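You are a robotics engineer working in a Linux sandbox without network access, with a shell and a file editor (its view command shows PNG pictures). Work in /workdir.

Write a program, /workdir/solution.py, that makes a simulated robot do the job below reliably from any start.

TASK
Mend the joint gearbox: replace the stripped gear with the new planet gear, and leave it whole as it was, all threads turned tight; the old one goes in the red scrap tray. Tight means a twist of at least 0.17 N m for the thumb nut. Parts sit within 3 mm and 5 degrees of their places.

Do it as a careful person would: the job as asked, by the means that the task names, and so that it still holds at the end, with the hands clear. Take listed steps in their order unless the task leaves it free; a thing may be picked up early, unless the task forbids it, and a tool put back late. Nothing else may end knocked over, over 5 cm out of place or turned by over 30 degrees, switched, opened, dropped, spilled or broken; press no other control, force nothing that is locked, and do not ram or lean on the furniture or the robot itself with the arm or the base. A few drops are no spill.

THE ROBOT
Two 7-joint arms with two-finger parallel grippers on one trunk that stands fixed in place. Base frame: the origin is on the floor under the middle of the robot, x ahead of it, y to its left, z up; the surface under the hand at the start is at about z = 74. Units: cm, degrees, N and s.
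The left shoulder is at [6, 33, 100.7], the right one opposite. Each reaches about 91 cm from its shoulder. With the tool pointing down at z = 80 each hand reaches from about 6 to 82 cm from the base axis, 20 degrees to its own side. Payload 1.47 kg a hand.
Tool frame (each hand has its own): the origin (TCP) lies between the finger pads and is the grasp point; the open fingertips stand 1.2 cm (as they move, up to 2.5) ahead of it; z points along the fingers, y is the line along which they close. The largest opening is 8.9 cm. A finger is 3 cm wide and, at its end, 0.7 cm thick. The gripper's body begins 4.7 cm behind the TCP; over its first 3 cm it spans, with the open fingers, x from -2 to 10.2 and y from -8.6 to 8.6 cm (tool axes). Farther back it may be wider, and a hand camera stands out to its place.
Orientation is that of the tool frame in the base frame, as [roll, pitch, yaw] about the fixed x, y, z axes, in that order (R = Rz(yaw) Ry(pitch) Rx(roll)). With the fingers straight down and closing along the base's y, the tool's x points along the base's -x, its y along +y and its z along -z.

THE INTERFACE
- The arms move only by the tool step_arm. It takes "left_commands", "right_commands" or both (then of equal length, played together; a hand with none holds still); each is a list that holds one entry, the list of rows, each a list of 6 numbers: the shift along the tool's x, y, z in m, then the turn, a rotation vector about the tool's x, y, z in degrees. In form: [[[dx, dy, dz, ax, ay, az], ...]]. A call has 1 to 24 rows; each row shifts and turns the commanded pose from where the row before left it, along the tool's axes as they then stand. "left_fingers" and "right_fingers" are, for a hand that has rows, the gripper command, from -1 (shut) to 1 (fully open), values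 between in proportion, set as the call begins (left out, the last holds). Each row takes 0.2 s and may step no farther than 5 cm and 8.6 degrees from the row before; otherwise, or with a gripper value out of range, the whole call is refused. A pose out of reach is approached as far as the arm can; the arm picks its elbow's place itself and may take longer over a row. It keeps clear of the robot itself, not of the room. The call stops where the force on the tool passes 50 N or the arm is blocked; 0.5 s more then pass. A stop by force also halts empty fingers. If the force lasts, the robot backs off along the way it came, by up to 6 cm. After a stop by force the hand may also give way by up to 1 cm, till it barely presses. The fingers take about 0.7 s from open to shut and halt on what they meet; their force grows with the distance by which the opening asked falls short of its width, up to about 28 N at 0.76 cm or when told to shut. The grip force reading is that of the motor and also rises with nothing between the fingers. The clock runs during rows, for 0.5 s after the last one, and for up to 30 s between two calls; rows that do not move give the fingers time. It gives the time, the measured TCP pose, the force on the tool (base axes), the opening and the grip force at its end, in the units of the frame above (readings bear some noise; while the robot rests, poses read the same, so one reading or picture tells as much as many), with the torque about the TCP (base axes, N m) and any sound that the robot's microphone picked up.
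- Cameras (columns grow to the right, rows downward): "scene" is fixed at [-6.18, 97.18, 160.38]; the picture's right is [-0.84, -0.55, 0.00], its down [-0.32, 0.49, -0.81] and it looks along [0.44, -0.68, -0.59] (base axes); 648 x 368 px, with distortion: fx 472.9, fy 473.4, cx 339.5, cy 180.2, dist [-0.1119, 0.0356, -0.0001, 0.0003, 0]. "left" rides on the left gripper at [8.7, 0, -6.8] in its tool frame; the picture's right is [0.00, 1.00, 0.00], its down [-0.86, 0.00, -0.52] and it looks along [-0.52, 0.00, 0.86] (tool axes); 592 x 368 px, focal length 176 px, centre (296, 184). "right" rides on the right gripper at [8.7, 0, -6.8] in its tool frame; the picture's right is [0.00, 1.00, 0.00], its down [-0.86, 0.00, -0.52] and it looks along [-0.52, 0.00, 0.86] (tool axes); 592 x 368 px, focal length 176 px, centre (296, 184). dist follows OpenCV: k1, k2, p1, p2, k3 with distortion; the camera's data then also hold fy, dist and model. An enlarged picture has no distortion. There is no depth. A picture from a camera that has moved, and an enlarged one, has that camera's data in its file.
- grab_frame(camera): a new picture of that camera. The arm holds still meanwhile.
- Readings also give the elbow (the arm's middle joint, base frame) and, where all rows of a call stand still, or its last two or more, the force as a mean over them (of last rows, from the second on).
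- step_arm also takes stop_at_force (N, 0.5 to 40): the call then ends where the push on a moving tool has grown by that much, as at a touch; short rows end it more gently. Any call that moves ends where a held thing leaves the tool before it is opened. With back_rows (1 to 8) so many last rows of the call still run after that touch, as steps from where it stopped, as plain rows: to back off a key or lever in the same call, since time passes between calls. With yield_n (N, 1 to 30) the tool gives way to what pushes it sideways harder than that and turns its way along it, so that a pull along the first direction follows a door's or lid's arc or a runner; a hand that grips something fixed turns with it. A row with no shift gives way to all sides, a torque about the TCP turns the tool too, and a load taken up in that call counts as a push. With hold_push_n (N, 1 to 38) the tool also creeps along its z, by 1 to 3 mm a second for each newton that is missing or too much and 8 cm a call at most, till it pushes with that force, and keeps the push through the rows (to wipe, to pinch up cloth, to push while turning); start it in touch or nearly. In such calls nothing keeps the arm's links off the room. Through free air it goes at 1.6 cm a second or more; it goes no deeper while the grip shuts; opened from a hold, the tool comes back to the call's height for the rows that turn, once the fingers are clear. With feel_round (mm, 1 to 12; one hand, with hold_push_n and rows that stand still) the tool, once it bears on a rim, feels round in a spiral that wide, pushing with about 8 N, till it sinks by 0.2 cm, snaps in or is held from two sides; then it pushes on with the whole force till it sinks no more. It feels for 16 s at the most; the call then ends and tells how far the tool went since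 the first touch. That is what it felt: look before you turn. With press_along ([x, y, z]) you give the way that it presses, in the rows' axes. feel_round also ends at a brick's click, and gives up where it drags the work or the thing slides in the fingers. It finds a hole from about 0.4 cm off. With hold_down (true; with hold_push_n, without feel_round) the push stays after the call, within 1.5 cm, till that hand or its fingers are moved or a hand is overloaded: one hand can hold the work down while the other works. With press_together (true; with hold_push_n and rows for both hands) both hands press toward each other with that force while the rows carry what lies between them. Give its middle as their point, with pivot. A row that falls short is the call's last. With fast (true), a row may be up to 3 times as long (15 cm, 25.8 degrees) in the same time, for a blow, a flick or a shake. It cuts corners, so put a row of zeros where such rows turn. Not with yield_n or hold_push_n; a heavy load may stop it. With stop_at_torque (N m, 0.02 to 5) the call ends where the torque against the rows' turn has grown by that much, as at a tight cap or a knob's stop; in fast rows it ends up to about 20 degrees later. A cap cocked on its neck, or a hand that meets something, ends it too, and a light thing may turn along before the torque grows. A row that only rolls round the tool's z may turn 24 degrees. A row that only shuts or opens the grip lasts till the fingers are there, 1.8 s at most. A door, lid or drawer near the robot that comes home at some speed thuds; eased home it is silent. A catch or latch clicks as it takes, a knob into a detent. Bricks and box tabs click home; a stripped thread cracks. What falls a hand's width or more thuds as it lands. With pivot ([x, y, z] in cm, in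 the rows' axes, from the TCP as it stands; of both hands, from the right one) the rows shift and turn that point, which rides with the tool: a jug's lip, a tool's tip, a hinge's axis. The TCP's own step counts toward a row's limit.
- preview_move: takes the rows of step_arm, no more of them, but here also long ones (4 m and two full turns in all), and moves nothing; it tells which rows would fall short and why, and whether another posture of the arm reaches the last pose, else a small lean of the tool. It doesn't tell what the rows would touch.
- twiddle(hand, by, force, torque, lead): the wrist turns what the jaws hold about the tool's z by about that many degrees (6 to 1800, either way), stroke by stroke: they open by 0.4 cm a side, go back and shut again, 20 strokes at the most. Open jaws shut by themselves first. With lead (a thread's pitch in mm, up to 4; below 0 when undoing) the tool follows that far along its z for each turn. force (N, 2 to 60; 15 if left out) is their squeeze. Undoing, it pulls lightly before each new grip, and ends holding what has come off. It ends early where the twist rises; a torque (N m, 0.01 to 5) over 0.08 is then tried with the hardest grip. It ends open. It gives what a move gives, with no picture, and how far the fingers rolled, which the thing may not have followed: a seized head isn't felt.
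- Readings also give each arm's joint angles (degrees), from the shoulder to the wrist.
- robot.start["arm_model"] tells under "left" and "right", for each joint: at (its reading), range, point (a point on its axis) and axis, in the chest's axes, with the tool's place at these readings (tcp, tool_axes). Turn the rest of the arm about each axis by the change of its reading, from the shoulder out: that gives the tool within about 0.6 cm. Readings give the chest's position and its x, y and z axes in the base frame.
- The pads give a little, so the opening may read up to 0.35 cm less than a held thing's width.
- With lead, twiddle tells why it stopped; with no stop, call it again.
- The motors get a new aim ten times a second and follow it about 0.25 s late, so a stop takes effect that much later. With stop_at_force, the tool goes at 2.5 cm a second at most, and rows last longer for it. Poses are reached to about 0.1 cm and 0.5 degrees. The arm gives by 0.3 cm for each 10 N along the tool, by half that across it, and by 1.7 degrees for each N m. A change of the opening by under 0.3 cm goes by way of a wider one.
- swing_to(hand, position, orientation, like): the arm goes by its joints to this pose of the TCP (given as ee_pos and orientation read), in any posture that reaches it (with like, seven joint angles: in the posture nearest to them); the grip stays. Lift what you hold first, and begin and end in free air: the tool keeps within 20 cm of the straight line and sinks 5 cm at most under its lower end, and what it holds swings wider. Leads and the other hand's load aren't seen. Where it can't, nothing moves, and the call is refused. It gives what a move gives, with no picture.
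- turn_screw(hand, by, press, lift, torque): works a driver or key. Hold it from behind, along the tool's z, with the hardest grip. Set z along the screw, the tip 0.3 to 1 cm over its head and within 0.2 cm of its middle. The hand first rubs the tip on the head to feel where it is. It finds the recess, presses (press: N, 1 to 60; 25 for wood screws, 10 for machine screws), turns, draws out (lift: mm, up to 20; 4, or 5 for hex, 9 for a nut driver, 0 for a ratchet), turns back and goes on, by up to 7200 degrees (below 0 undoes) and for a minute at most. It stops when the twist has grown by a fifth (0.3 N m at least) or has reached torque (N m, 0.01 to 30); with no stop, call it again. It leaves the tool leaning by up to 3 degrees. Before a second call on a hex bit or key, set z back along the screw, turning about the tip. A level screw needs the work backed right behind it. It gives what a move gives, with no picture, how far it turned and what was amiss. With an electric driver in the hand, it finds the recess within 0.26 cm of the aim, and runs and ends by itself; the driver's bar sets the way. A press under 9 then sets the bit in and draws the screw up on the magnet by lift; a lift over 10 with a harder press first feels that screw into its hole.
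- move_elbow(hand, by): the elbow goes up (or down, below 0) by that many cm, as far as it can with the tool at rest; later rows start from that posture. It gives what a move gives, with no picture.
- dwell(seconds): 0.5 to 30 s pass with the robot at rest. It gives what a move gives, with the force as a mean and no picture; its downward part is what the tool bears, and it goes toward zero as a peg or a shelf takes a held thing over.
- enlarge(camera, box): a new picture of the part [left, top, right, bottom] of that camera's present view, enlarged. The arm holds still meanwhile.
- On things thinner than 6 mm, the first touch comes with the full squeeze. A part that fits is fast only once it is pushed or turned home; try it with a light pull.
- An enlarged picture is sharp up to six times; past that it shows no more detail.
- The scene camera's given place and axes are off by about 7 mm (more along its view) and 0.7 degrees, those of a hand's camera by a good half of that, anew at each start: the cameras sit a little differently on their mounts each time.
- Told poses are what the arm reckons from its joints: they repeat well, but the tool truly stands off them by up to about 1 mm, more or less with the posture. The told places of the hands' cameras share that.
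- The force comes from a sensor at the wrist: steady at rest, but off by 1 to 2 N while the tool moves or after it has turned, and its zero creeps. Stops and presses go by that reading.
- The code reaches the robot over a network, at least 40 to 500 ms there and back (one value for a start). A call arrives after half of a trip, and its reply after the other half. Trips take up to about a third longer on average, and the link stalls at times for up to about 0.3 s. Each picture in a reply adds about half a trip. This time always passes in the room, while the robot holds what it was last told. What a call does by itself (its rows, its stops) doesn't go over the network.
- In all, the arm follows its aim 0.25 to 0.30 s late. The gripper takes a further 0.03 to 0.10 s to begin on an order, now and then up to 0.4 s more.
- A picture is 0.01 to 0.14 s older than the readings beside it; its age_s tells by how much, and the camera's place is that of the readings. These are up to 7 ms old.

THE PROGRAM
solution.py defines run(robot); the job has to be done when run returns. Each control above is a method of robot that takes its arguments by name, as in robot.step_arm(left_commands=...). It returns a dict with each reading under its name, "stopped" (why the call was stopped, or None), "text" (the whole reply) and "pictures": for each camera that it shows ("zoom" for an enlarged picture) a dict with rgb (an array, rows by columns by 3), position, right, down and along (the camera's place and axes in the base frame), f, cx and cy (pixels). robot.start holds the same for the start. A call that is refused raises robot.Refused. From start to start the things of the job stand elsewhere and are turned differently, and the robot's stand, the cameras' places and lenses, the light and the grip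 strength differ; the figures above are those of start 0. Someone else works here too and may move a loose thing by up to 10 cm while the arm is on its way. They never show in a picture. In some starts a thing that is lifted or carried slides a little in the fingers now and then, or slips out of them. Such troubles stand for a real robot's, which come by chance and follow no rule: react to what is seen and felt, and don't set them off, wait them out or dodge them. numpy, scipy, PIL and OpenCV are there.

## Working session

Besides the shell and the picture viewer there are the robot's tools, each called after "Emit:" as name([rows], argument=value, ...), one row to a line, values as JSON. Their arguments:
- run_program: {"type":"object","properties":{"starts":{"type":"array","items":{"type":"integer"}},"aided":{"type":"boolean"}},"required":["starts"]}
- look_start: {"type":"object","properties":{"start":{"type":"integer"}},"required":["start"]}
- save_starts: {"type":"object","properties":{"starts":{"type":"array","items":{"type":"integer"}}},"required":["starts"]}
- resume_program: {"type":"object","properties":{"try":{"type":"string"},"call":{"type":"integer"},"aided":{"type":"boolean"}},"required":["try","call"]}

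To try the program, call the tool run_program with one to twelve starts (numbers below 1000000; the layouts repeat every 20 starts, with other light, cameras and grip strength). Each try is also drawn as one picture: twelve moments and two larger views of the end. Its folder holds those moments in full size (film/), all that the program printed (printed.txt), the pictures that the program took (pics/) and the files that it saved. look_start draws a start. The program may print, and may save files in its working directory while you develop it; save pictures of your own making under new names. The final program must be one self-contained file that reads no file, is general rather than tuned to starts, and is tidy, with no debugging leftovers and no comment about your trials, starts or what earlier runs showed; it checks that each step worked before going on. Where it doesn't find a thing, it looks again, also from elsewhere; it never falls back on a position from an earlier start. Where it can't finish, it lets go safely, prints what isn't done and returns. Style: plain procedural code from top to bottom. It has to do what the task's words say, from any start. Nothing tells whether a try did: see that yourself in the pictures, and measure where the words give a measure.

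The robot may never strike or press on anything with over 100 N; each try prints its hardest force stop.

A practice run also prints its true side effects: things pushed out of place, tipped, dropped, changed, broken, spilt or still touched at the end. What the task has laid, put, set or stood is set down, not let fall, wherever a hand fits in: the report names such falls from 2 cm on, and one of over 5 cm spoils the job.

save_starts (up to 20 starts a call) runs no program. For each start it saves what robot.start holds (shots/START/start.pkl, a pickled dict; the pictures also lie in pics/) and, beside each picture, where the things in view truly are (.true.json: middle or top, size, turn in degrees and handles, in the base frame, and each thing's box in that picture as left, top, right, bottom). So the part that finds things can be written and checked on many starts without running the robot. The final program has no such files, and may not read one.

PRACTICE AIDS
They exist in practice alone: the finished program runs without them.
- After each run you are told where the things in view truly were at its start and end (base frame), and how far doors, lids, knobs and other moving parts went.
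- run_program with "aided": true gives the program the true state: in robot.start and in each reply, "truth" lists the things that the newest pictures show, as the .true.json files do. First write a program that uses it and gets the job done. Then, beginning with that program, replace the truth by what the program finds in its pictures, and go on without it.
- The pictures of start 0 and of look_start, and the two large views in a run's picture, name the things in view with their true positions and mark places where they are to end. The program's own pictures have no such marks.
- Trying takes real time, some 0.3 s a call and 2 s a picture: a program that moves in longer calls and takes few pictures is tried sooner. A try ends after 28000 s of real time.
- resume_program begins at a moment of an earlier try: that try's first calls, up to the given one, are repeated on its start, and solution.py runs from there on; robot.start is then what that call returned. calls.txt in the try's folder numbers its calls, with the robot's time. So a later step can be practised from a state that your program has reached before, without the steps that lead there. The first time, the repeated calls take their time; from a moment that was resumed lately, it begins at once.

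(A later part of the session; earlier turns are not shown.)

Emit:
run_program(starts=[312040,58721,740162,129903,866484,401225,973146,255867,618308,84529,537790,190351])

```text
start 312040: the program ran to its end; ended at 1117 s after 468 calls; force stops 0; side effects: none; picture: runs/028_start312040/film.png
truly, at the start (base frame, cm): joint motor middle [38.3, 16.8, 78.2], turned -92.0 degrees; ring gear middle [38.3, 16.8, 78.9], turned -2.0 degrees; sun gear middle [38.3, 16.8, 79.6], turned -92.0 degrees; planet gear middle [42.4, 16.7, 79.6], turned -2.0 degrees; planet gear middle [43.9, 0.9, 75.3], turned 56.0 degrees; planet gear middle [36.1, 13.4, 79.6], turned -122.0 degrees; keeper plate middle [39.3, 16.8, 81.9], turned -92.0 degrees; thumb nut middle [42.3, 16.7, 82.4], turned -92.0 degrees; thumb nut middle [36.4, 20.4, 82.4], turned -92.0 degrees; thumb nut middle [36.1, 13.4, 82.4], turned -92.0 degrees; stripped gear middle [36.4, 20.4, 79.6], turned 118.0 degrees; red scrap tray top [54.1, 11.7, 74.4], turned 91.0 degrees; gearbox leaflet middle [73.2, 5.9, 87.3], turned -95.0 degrees; scrap tray middle [54.1, 11.7, 75.5], turned 91.0 degrees; orange plug middle [39.4, -26.9, 74.7], turned 0.0 degrees; red plug middle [33.2, -26.9, 74.7], turned 0.0 degrees
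truly, at the end (base frame, cm): joint motor middle [38.3, 16.9, 78.2], turned -92.0 degrees; ring gear middle [38.3, 16.9, 78.9], turned -2.0 degrees; sun gear middle [38.3, 16.9, 79.6], turned -92.0 degrees; planet gear middle [42.3, 16.7, 79.6], turned -2.0 degrees; planet gear middle [36.4, 20.4, 79.6], turned -2.0 degrees; planet gear middle [36.1, 13.4, 79.6], turned -122.0 degrees; keeper plate middle [39.3, 16.8, 81.9], turned -92.0 degrees; thumb nut middle [42.3, 16.7, 82.4], turned -81.0 degrees; thumb nut middle [36.4, 20.4, 82.4], turned 1.0 degrees; thumb nut middle [36.1, 13.4, 82.4], turned 22.0 degrees; stripped gear middle [54.1, 11.7, 75.7], turned 97.0 degrees; red scrap tray top [54.1, 11.7, 74.4], turned 91.0 degrees; red plug middle [33.2, -26.9, 74.7], turned 0.0 degrees; black plug middle [27.0, -26.9, 74.6], turned 0.0 degrees; orange plug middle [39.4, -26.9, 74.7], turned 0.0 degrees
Trying to put on the new gear: the fingers did not close on the new gear.
The gearbox is mended.

start 58721: the program ran to its end; ended at 1000 s after 427 calls; force stops 0; side effects: none; picture: runs/028_start58721/film.png
truly, at the start (base frame, cm): joint motor middle [36.5, -3.5, 78.2], turned -81.0 degrees; ring gear middle [36.5, -3.5, 78.9], turned 9.0 degrees; sun gear middle [36.5, -3.5, 79.6], turned -81.0 degrees; planet gear middle [40.5, -2.9, 79.6], turned 9.0 degrees; planet gear middle [50.7, -22.7, 75.3], turned -2.0 degrees; planet gear middle [35.0, -7.3, 79.6], turned -111.0 degrees; keeper plate middle [37.5, -3.3, 81.9], turned -81.0 degrees; thumb nut middle [40.5, -2.9, 82.4], turned -81.0 degrees; thumb nut middle [34.0, -0.3, 82.4], turned -81.0 degrees; thumb nut middle [35.0, -7.2, 82.4], turned -81.0 degrees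; stripped gear middle [34.0, -0.4, 79.6], turned 129.0 degrees; red scrap tray top [46.5, 15.5, 74.4], turned -90.0 degrees; scrap tray middle [46.5, 15.5, 75.5], turned -90.0 degrees; orange plug middle [39.4, -36.9, 74.7], turned 0.0 degrees; red plug middle [33.2, -36.9, 74.7], turned 0.0 degrees; black plug middle [27.0, -36.9, 74.6], turned 0.0 degrees
truly, at the end (base frame, cm): joint motor middle [36.5, -3.5, 78.2], turned -81.0 degrees; ring gear middle [36.5, -3.5, 78.9], turned 9.0 degrees; sun gear middle [36.5, -3.5, 79.6], turned -81.0 degrees; planet gear middle [40.5, -2.9, 79.6], turned 9.0 degrees; planet gear middle [34.0, -0.3, 79.6], turned -39.0 degrees; planet gear middle [35.0, -7.3, 79.6], turned -111.0 degrees; keeper plate middle [37.5, -3.3, 81.9], turned -81.0 degrees; thumb nut middle [40.5, -2.9, 82.4], turned 125.0 degrees; thumb nut middle [33.9, -0.3, 82.4], turned 139.0 degrees; thumb nut middle [35.0, -7.2, 82.4], turned 139.0 degrees; stripped gear middle [46.5, 15.6, 75.7], turned 129.0 degrees; red scrap tray top [46.5, 15.5, 74.4], turned -90.0 degrees; red plug middle [33.2, -36.9, 74.7], turned 0.0 degrees; black plug middle [27.0, -36.9, 74.6], turned 0.0 degrees; orange plug middle [39.4, -36.9, 74.7], turned 0.0 degrees
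The gearbox is mended.

start 740162: the program ran to its end; ended at 1050 s after 455 calls; force stops 0; side effects: none; picture: runs/028_start740162/film.png
truly, at the start (base frame, cm): joint motor middle [44.7, 2.2, 78.2], turned -107.0 degrees; ring gear middle [44.7, 2.2, 78.9], turned -17.0 degrees; sun gear middle [44.7, 2.2, 79.6], turned -107.0 degrees; planet gear middle [48.6, 1.0, 79.6], turned -17.0 degrees; planet gear middle [27.3, -10.0, 75.3], turned -16.0 degrees; planet gear middle [41.7, -0.5, 79.6], turned -137.0 degrees; keeper plate middle [45.7, 1.9, 81.9], turned -107.0 degrees; thumb nut middle [48.5, 1.0, 82.4], turned -107.0 degrees; thumb nut middle [43.8, 6.2, 82.4], turned -107.0 degrees; thumb nut middle [41.7, -0.5, 82.4], turned -107.0 degrees; stripped gear middle [43.8, 6.1, 79.6], turned 103.0 degrees; red scrap tray top [46.5, 20.5, 74.4], turned -90.0 degrees; scrap tray middle [46.5, 20.5, 75.5], turned -90.0 degrees; orange plug middle [39.4, -31.9, 74.7], turned 0.0 degrees; red plug middle [33.2, -31.9, 74.7], turned 0.0 degrees; black plug middle [27.0, -31.9, 74.6], turned 0.0 degrees
truly, at the end (base frame, cm): joint motor middle [44.7, 2.2, 78.2], turned -107.0 degrees; ring gear middle [44.7, 2.2, 78.9], turned -17.0 degrees; sun gear middle [44.7, 2.2, 79.6], turned -107.0 degrees; planet gear middle [48.5, 1.0, 79.6], turned -17.0 degrees; planet gear middle [43.8, 6.2, 79.6], turned -65.0 degrees; planet gear middle [41.7, -0.5, 79.6], turned -137.0 degrees; keeper plate middle [45.7, 2.0, 81.9], turned -108.0 degrees; thumb nut middle [48.5, 1.0, 82.4], turned 110.0 degrees; thumb nut middle [43.8, 6.2, 82.5], turned -113.0 degrees; thumb nut middle [41.7, -0.5, 82.5], turned -65.0 degrees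; stripped gear middle [46.5, 20.5, 75.7], turned 103.0 degrees; red scrap tray top [46.5, 20.5, 74.4], turned -90.0 degrees; red plug middle [33.2, -31.9, 74.7], turned 0.0 degrees; black plug middle [27.0, -31.9, 74.6], turned 0.0 degrees; orange plug middle [39.4, -31.9, 74.7], turned 0.0 degrees
The gearbox is mended.

start 129903: the program ran to its end; ended at 1095 s after 454 calls; force stops 0; side effects: none; picture: runs/028_start129903/film.png
truly, at the start (base frame, cm): joint motor middle [50.2, -4.7, 78.2], turned -62.0 degrees; ring gear middle [50.2, -4.7, 78.9], turned 28.0 degrees; sun gear middle [50.2, -4.7, 79.6], turned -62.0 degrees; planet gear middle [53.8, -2.7, 79.6], turned 28.0 degrees; planet gear middle [48.7, -26.8, 75.3], turned 119.0 degrees; planet gear middle [50.1, -8.7, 79.6], turned -92.0 degrees; keeper plate middle [51.1, -4.2, 81.9], turned -62.0 degrees; thumb nut middle [53.8, -2.7, 82.4], turned -62.0 degrees; thumb nut middle [46.8, -2.5, 82.4], turned -62.0 degrees; thumb nut middle [50.1, -8.7, 82.4], turned -62.0 degrees; stripped gear middle [46.8, -2.6, 79.6], turned 148.0 degrees; red scrap tray top [51.5, 15.5, 74.4], turned -90.0 degrees; scrap tray middle [51.5, 15.5, 75.5], turned -90.0 degrees; gearbox leaflet middle [74.1, -4.7, 87.3], turned -92.0 degrees; black plug middle [32.0, -36.9, 74.6], turned 0.0 degrees; red plug middle [38.2, -36.9, 74.7], turned 0.0 degrees
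truly, at the end (base frame, cm): joint motor middle [50.2, -4.7, 78.2], turned -62.0 degrees; ring gear middle [50.2, -4.7, 78.9], turned 28.0 degrees; sun gear middle [50.2, -4.7, 79.6], turned -62.0 degrees; planet gear middle [53.7, -2.7, 79.6], turned 28.0 degrees; planet gear middle [46.7, -2.5, 79.6], turned 124.0 degrees; planet gear middle [50.0, -8.7, 79.6], turned -92.0 degrees; keeper plate middle [51.1, -4.1, 81.9], turned -62.0 degrees; thumb nut middle [53.7, -2.7, 82.5], turned -17.0 degrees; thumb nut middle [46.7, -2.5, 82.5], turned -38.0 degrees; thumb nut middle [50.0, -8.7, 82.5], turned -79.0 degrees; stripped gear middle [51.7, 15.4, 75.7], turned 179.0 degrees; red scrap tray top [51.5, 15.5, 74.4], turned -90.0 degrees; black plug middle [32.0, -36.9, 74.6], turned 0.0 degrees; red plug middle [38.2, -36.9, 74.7], turned 0.0 degrees; orange plug middle [44.4, -36.9, 74.7], turned 0.0 degrees
The gearbox is mended.

start 866484: the program ran to its end; ended at 1096 s after 483 calls; force stops 0; side effects: none; picture: runs/028_start866484/film.png
truly, at the start (base frame, cm): joint motor middle [41.2, -14.7, 78.2], turned -106.0 degrees; ring gear middle [41.2, -14.7, 78.9], turned -16.0 degrees; sun gear middle [41.2, -14.7, 79.6], turned -106.0 degrees; planet gear middle [45.1, -15.8, 79.6], turned -16.0 degrees; planet gear middle [56.3, -7.3, 75.3], turned -73.0 degrees; planet gear middle [38.2, -17.5, 79.6], turned -136.0 degrees; keeper plate middle [42.2, -15.0, 81.9], turned -106.0 degrees; thumb nut middle [45.1, -15.8, 82.4], turned -106.0 degrees; thumb nut middle [40.2, -10.8, 82.4], turned -106.0 degrees; thumb nut middle [38.3, -17.5, 82.4], turned -106.0 degrees; stripped gear middle [40.2, -10.9, 79.6],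 turned 104.0 degrees; red scrap tray top [56.5, 10.5, 74.4], turned -90.0 degrees; scrap tray middle [56.5, 10.5, 75.5], turned -90.0 degrees; black plug middle [37.0, -41.9, 74.6], turned 0.0 degrees; red plug middle [43.2, -41.9, 74.7], turned 0.0 degrees; orange plug middle [49.4, -41.9, 74.7], turned 0.0 degrees
truly, at the end (base frame, cm): joint motor middle [41.2, -14.8, 78.2], turned -106.0 degrees; ring gear middle [41.1, -14.8, 78.9], turned -16.0 degrees; sun gear middle [41.1, -14.8, 79.6], turned -106.0 degrees; planet gear middle [45.0, -15.9, 79.6], turned -16.0 degrees; planet gear middle [40.2, -10.9, 79.6], turned -88.0 degrees; planet gear middle [38.2, -17.6, 79.6], turned -136.0 degrees; keeper plate middle [42.2, -15.0, 81.9], turned -106.0 degrees; thumb nut middle [45.0, -15.9, 82.5], turned -74.0 degrees; thumb nut middle [40.2, -10.9, 82.5], turned -148.0 degrees; thumb nut middle [38.2, -17.6, 82.5], turned -150.0 degrees; stripped gear middle [56.5, 10.4, 75.7], turned 134.0 degrees; red scrap tray top [56.5, 10.5, 74.4], turned -90.0 degrees; black plug middle [37.0, -41.9, 74.6], turned 0.0 degrees; red plug middle [43.2, -41.9, 74.7], turned 0.0 degrees; orange plug middle [49.4, -41.9, 74.7], turned 0.0 degrees
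Trying to put on the first thumb nut: the fingers did not close on the first thumb nut.
The gearbox is mended.

start 401225: the program ran to its end; ended at 1003 s after 456 calls; force stops 0; side effects: none; picture: runs/028_start401225/film.png
truly, at the start (base frame, cm): joint motor middle [50.7, -9.2, 78.2], turned -80.0 degrees; ring gear middle [50.7, -9.2, 78.9], turned 10.0 degrees; sun gear middle [50.7, -9.2, 79.6], turned -80.0 degrees; planet gear middle [54.7, -8.5, 79.6], turned 10.0 degrees; planet gear middle [40.5, -28.1, 75.3], turned 144.0 degrees; planet gear middle [49.3, -13.0, 79.6], turned -110.0 degrees; keeper plate middle [51.8, -9.0, 81.9], turned -80.0 degrees; thumb nut middle [54.7, -8.5, 82.4], turned -80.0 degrees; thumb nut middle [48.1, -6.1, 82.4], turned -80.0 degrees; thumb nut middle [49.3, -13.0, 82.4], turned -80.0 degrees; stripped gear middle [48.2, -6.1, 79.6], turned 130.0 degrees; red scrap tray top [56.5, 10.5, 74.4], turned -90.0 degrees; scrap tray middle [56.5, 10.5, 75.5], turned -90.0 degrees; black plug middle [37.0, -41.9, 74.6], turned 0.0 degrees; red plug middle [43.2, -41.9, 74.7], turned 0.0 degrees; orange plug middle [49.4, -41.9, 74.7], turned 0.0 degrees
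truly, at the end (base frame, cm): joint motor middle [50.7, -9.2, 78.2], turned -80.0 degrees; ring gear middle [50.7, -9.2, 78.9], turned 10.0 degrees; sun gear middle [50.7, -9.2, 79.6], turned -80.0 degrees; planet gear middle [54.7, -8.5, 79.6], turned 10.0 degrees; planet gear middle [48.0, -6.1, 79.6], turned 154.0 degrees; planet gear middle [49.3, -13.0, 79.6], turned -110.0 degrees; keeper plate middle [51.7, -9.0, 81.9], turned -80.0 degrees; thumb nut middle [54.7, -8.5, 82.4], turned 118.0 degrees; thumb nut middle [48.1, -6.1, 82.4], turned -139.0 degrees; thumb nut middle [49.3, -13.0, 82.4], turned 125.0 degrees; stripped gear middle [56.5, 10.4, 75.7], turned 130.0 degrees; red scrap tray top [56.5, 10.5, 74.4], turned -90.0 degrees; black plug middle [37.0, -41.9, 74.6], turned 0.0 degrees; red plug middle [43.2, -41.9, 74.7], turned 0.0 degrees; orange plug middle [49.4, -41.9, 74.7], turned 0.0 degrees
The gearbox is mended.

start 973146: the program ran to its end; ended at 1008 s after 453 calls; force stops 0; side effects: none; picture: runs/028_start973146/film.png
truly, at the start (base frame, cm): joint motor middle [55.9, -11.6, 78.2], turned -86.0 degrees; ring gear middle [55.9, -11.6, 78.9], turned 4.0 degrees; sun gear middle [55.9, -11.6, 79.6], turned -86.0 degrees; planet gear middle [60.0, -11.3, 79.6], turned 4.0 degrees; planet gear middle [56.8, -29.7, 75.3], turned 124.0 degrees; planet gear middle [54.2, -15.3, 79.6], turned -116.0 degrees; keeper plate middle [57.0, -11.5, 81.9], turned -86.0 degrees; thumb nut middle [60.0, -11.3, 82.4], turned -86.0 degrees; thumb nut middle [53.6, -8.3, 82.4], turned -86.0 degrees; thumb nut middle [54.2, -15.3, 82.4], turned -86.0 degrees; stripped gear middle [53.7, -8.3, 79.6], turned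 124.0 degrees; red scrap tray top [61.5, 10.5, 74.4], turned -90.0 degrees; scrap tray middle [61.5, 10.5, 75.5], turned -90.0 degrees; black plug middle [42.0, -41.9, 74.6], turned 0.0 degrees
truly, at the end (base frame, cm): joint motor middle [55.9, -11.6, 78.2], turned -86.0 degrees; ring gear middle [55.9, -11.6, 78.9], turned 4.0 degrees; sun gear middle [55.9, -11.6, 79.6], turned -86.0 degrees; planet gear middle [59.9, -11.3, 79.6], turned 4.0 degrees; planet gear middle [53.6, -8.2, 79.6], turned 149.0 degrees; planet gear middle [54.1, -15.3, 79.6], turned -116.0 degrees; keeper plate middle [57.0, -11.5, 81.9], turned -86.0 degrees; thumb nut middle [59.9, -11.3, 82.5], turned -4.0 degrees; thumb nut middle [53.6, -8.3, 82.5], turned -111.0 degrees; thumb nut middle [54.1, -15.3, 82.5], turned -111.0 degrees; stripped gear middle [61.6, 10.6, 75.7], turned 154.0 degrees; red scrap tray top [61.5, 10.5, 74.4], turned -90.0 degrees; black plug middle [42.0, -41.9, 74.6], turned 0.0 degrees; red plug middle [48.2, -41.9, 74.7], turned 0.0 degrees; orange plug middle [54.4, -41.9, 74.7], turned 0.0 degrees
The gearbox is mended.

start 255867: the program ran to its end; ended at 1049 s after 450 calls; force stops 0; side effects: none; picture: runs/028_start255867/film.png
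truly, at the start (base frame, cm): joint motor middle [36.7, -10.0, 78.2], turned -132.0 degrees; ring gear middle [36.7, -10.0, 78.9], turned -42.0 degrees; sun gear middle [36.7, -10.0, 79.6], turned -132.0 degrees; planet gear middle [39.7, -12.7, 79.6], turned -42.0 degrees; planet gear middle [60.1, -15.6, 75.3], turned -107.0 degrees; planet gear middle [32.8, -11.3, 79.6], turned -162.0 degrees; keeper plate middle [37.5, -10.7, 81.9], turned -132.0 degrees; thumb nut middle [39.7, -12.7, 82.4], turned -132.0 degrees; thumb nut middle [37.6, -6.1, 82.4], turned -132.0 degrees; thumb nut middle [32.9, -11.3, 82.4], turned -132.0 degrees; stripped gear middle [37.6, -6.1, 79.6], turned 78.0 degrees; red scrap tray top [46.5, 10.5, 74.4], turned -90.0 degrees; scrap tray middle [46.5, 10.5, 75.5], turned -90.0 degrees; orange plug middle [39.4, -41.9, 74.7], turned 0.0 degrees; red plug middle [33.2, -41.9, 74.7], turned 0.0 degrees; black plug middle [27.0, -41.9, 74.6], turned 0.0 degrees
truly, at the end (base frame, cm): joint motor middle [36.7, -10.0, 78.2], turned -132.0 degrees; ring gear middle [36.7, -10.0, 78.9], turned -42.0 degrees; sun gear middle [36.7, -10.0, 79.6], turned -132.0 degrees; planet gear middle [39.7, -12.7, 79.6], turned -42.0 degrees; planet gear middle [37.5, -6.0, 79.6], turned -162.0 degrees; planet gear middle [32.8, -11.3, 79.6], turned -162.0 degrees; keeper plate middle [37.4, -10.7, 81.9], turned -131.0 degrees; thumb nut middle [39.7, -12.7, 82.5], turned -178.0 degrees; thumb nut middle [37.5, -6.1, 82.5], turned -72.0 degrees; thumb nut middle [32.8, -11.3, 82.4], turned 45.0 degrees; stripped gear middle [46.5, 10.4, 75.7], turned 78.0 degrees; red scrap tray top [46.5, 10.5, 74.4], turned -90.0 degrees; red plug middle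 [33.2, -41.9, 74.7], turned 0.0 degrees; black plug middle [27.0, -41.9, 74.6], turned 0.0 degrees; orange plug middle [39.4, -41.9, 74.7], turned 0.0 degrees
Trying to put on the new gear: the fingers did not close on the new gear.
The gearbox is mended.

start 618308: the program ran to its end; ended at 1036 s after 451 calls; force stops 0; side effects: none; picture: runs/028_start618308/film.png
truly, at the start (base frame, cm): joint motor middle [51.6, -14.6, 78.2], turned -98.0 degrees; ring gear middle [51.6, -14.6, 78.9], turned -8.0 degrees; sun gear middle [51.6, -14.6, 79.6], turned -98.0 degrees; planet gear middle [55.6, -15.1, 79.6], turned -8.0 degrees; planet gear middle [32.8, -19.3, 75.3], turned 140.0 degrees; planet gear middle [49.1, -17.8, 79.6], turned -128.0 degrees; keeper plate middle [52.6, -14.7, 81.9], turned -98.0 degrees; thumb nut middle [55.6, -15.1, 82.4], turned -98.0 degrees; thumb nut middle [50.0, -10.8, 82.4], turned -98.0 degrees; thumb nut middle [49.1, -17.8, 82.4], turned -98.0 degrees; stripped gear middle [50.0, -10.9, 79.6], turned 112.0 degrees; red scrap tray top [31.4, -4.9, 74.4], turned -44.0 degrees; orange plug middle [39.4, -41.9, 74.7], turned 0.0 degrees; red plug middle [33.2, -41.9, 74.7], turned 0.0 degrees; scrap tray middle [31.4, -4.9, 75.5], turned -44.0 degrees; gearbox leaflet middle [73.9, -6.3, 87.3], turned -92.0 degrees
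truly, at the end (base frame, cm): joint motor middle [51.6, -14.5, 78.2], turned -98.0 degrees; ring gear middle [51.6, -14.5, 78.9], turned -8.0 degrees; sun gear middle [51.6, -14.5, 79.6], turned -98.0 degrees; planet gear middle [55.6, -15.1, 79.6], turned -8.0 degrees; planet gear middle [50.0, -10.8, 79.6], turned -176.0 degrees; planet gear middle [49.1, -17.8, 79.6], turned -128.0 degrees; keeper plate middle [52.6, -14.7, 81.9], turned -98.0 degrees; thumb nut middle [55.6, -15.1, 82.5], turned -124.0 degrees; thumb nut middle [50.0, -10.8, 82.5], turned -109.0 degrees; thumb nut middle [49.1, -17.7, 82.5], turned -154.0 degrees; stripped gear middle [31.4, -5.0, 75.7], turned 142.0 degrees; red scrap tray top [31.4, -4.9, 74.4], turned -44.0 degrees; red plug middle [33.2, -41.9, 74.7], turned 0.0 degrees; black plug middle [27.0, -41.9, 74.6], turned 0.0 degrees; orange plug middle [39.4, -41.9, 74.7], turned 0.0 degrees
Trying to take off the keeper plate: the keeper plate slipped out of the fingers.
The gearbox is mended.

start 84529: the program ran to its end; ended at 901 s after 428 calls; force stops 0; side effects: none; picture: runs/028_start84529/film.png
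truly, at the start (base frame, cm): joint motor middle [30.1, -5.6, 78.2], turned -84.0 degrees; ring gear middle [30.1, -5.6, 78.9], turned 6.0 degrees; sun gear middle [30.1, -5.6, 79.6], turned -84.0 degrees; planet gear middle [34.1, -5.2, 79.6], turned 6.0 degrees; planet gear middle [50.8, -8.2, 75.3], turned -137.0 degrees; planet gear middle [28.5, -9.4, 79.6], turned -114.0 degrees; keeper plate middle [31.1, -5.5, 81.9], turned -84.0 degrees; thumb nut middle [34.1, -5.2, 82.4], turned -84.0 degrees; thumb nut middle [27.7, -2.4, 82.4], turned -84.0 degrees; thumb nut middle [28.5, -9.4, 82.4], turned -84.0 degrees; stripped gear middle [27.7, -2.4, 79.6], turned 126.0 degrees; red scrap tray top [46.5, 5.5, 74.4], turned -90.0 degrees; scrap tray middle [46.5, 5.5, 75.5], turned -90.0 degrees; orange plug middle [39.4, -46.9, 74.7], turned 0.0 degrees; red plug middle [33.2, -46.9, 74.7], turned 0.0 degrees; black plug middle [27.0, -46.9, 74.6], turned 0.0 degrees
truly, at the end (base frame, cm): joint motor middle [30.0, -5.7, 78.2], turned -83.0 degrees; ring gear middle [30.0, -5.7, 78.9], turned 7.0 degrees; sun gear middle [30.0, -5.7, 79.6], turned -83.0 degrees; planet gear middle [34.0, -5.2, 79.6], turned 7.0 degrees; planet gear middle [27.6, -2.4, 79.6], turned -113.0 degrees; planet gear middle [28.4, -9.4, 79.6], turned -113.0 degrees; keeper plate middle [31.1, -5.5, 81.9], turned -82.0 degrees; thumb nut middle [34.0, -5.2, 82.5], turned -130.0 degrees; thumb nut middle [27.6, -2.4, 82.4], turned -148.0 degrees; thumb nut middle [28.4, -9.4, 82.5], turned 38.0 degrees; stripped gear middle [46.6, 5.5, 75.7], turned 126.0 degrees; red scrap tray top [46.5, 5.5, 74.4], turned -90.0 degrees; red plug middle [33.2, -46.9, 74.7], turned 0.0 degrees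; black plug middle [27.0, -46.9, 74.6], turned 0.0 degrees; orange plug middle [39.4, -46.9, 74.7], turned 0.0 degrees
The gearbox is mended.

start 537790: the program ran to its end; ended at 990 s after 425 calls; force stops 0; side effects: none; picture: runs/028_start537790/film.png
truly, at the start (base frame, cm): joint motor middle [38.2, -15.3, 78.2], turned -64.0 degrees; ring gear middle [38.2, -15.3, 78.9], turned 26.0 degrees; sun gear middle [38.2, -15.3, 79.6], turned -64.0 degrees; planet gear middle [41.8, -13.5, 79.6], turned 26.0 degrees; planet gear middle [56.0, -24.7, 75.3], turned -120.0 degrees; planet gear middle [37.9, -19.4, 79.6], turned -94.0 degrees; keeper plate middle [39.1, -14.9, 81.9], turned -64.0 degrees; thumb nut middle [41.8, -13.5, 82.4], turned -64.0 degrees; thumb nut middle [34.8, -13.1, 82.4], turned -64.0 degrees; thumb nut middle [37.9, -19.4, 82.4], turned -64.0 degrees; stripped gear middle [34.9, -13.1, 79.6], turned 146.0 degrees; red scrap tray top [51.5, 5.5, 74.4], turned -90.0 degrees; scrap tray middle [51.5, 5.5, 75.5], turned -90.0 degrees; orange plug middle [44.4, -46.9, 74.7], turned 0.0 degrees; red plug middle [38.2, -46.9, 74.7], turned 0.0 degrees; black plug middle [32.0, -46.9, 74.6], turned 0.0 degrees
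truly, at the end (base frame, cm): joint motor middle [38.2, -15.3, 78.2], turned -64.0 degrees; ring gear middle [38.2, -15.3, 78.9], turned 26.0 degrees; sun gear middle [38.2, -15.3, 79.6], turned -64.0 degrees; planet gear middle [41.8, -13.5, 79.6], turned 26.0 degrees; planet gear middle [34.8, -13.1, 79.6], turned -93.0 degrees; planet gear middle [37.9, -19.4, 79.6], turned -94.0 degrees; keeper plate middle [39.2, -14.9, 81.9], turned -64.0 degrees; thumb nut middle [41.8, -13.5, 82.5], turned -120.0 degrees; thumb nut middle [34.8, -13.1, 82.5], turned -8.0 degrees; thumb nut middle [37.9, -19.4, 82.4], turned 171.0 degrees; stripped gear middle [51.5, 5.6, 75.7], turned 146.0 degrees; red scrap tray top [51.5, 5.5, 74.4], turned -90.0 degrees; black plug middle [32.0, -46.9, 74.6], turned 0.0 degrees; red plug middle [38.2, -46.9, 74.7], turned 0.0 degrees; orange plug middle [44.4, -46.9, 74.7], turned 0.0 degrees
The gearbox is mended.

start 190351: the program ran to its end; ended at 1046 s after 477 calls; force stops 0; side effects: none; picture: runs/028_start190351/film.png
truly, at the start (base frame, cm): joint motor middle [45.0, 5.6, 78.2], turned -90.0 degrees; ring gear middle [45.0, 5.6, 78.9], turned 0.0 degrees; sun gear middle [45.0, 5.6, 79.6], turned -90.0 degrees; planet gear middle [49.0, 5.6, 79.6], turned 0.0 degrees; planet gear middle [60.3, 0.7, 75.3], turned -162.0 degrees; planet gear middle [43.0, 2.0, 79.6], turned -120.0 degrees; keeper plate middle [46.0, 5.6, 81.9], turned -90.0 degrees; thumb nut middle [49.0, 5.6, 82.4], turned -90.0 degrees; thumb nut middle [42.9, 9.0, 82.4], turned -90.0 degrees; thumb nut middle [43.0, 2.0, 82.4], turned -90.0 degrees; stripped gear middle [42.9, 9.0, 79.6], turned 120.0 degrees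; red scrap tray top [51.5, 25.5, 74.4], turned -90.0 degrees; red plug middle [38.2, -26.9, 74.7], turned 0.0 degrees; orange plug middle [44.4, -26.9, 74.7], turned 0.0 degrees; black plug middle [32.0, -26.9, 74.6], turned 0.0 degrees; scrap tray middle [51.5, 25.5, 75.5], turned -90.0 degrees
truly, at the end (base frame, cm): joint motor middle [44.9, 5.5, 78.2], turned -90.0 degrees; ring gear middle [44.9, 5.5, 78.9], turned 0.0 degrees; sun gear middle [44.9, 5.5, 79.6], turned -90.0 degrees; planet gear middle [49.0, 5.5, 79.6], turned 0.0 degrees; planet gear middle [42.9, 8.9, 79.6], turned -119.0 degrees; planet gear middle [42.9, 2.0, 79.6], turned -120.0 degrees; keeper plate middle [46.0, 5.6, 81.9], turned -90.0 degrees; thumb nut middle [49.0, 5.5, 82.5], turned -56.0 degrees; thumb nut middle [42.9, 9.0, 82.5], turned -89.0 degrees; thumb nut middle [42.9, 2.0, 82.5], turned 4.0 degrees; stripped gear middle [51.6, 25.5, 75.7], turned 150.0 degrees; red scrap tray top [51.5, 25.5, 74.4], turned -90.0 degrees; black plug middle [32.0, -26.9, 74.6], turned 0.0 degrees; red plug middle [38.2, -26.9, 74.7], turned 0.0 degrees; orange plug middle [44.4, -26.9, 74.7], turned 0.0 degrees
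Trying to put on the keeper plate: the fingers did not close on the keeper plate.
The gearbox is mended.
```

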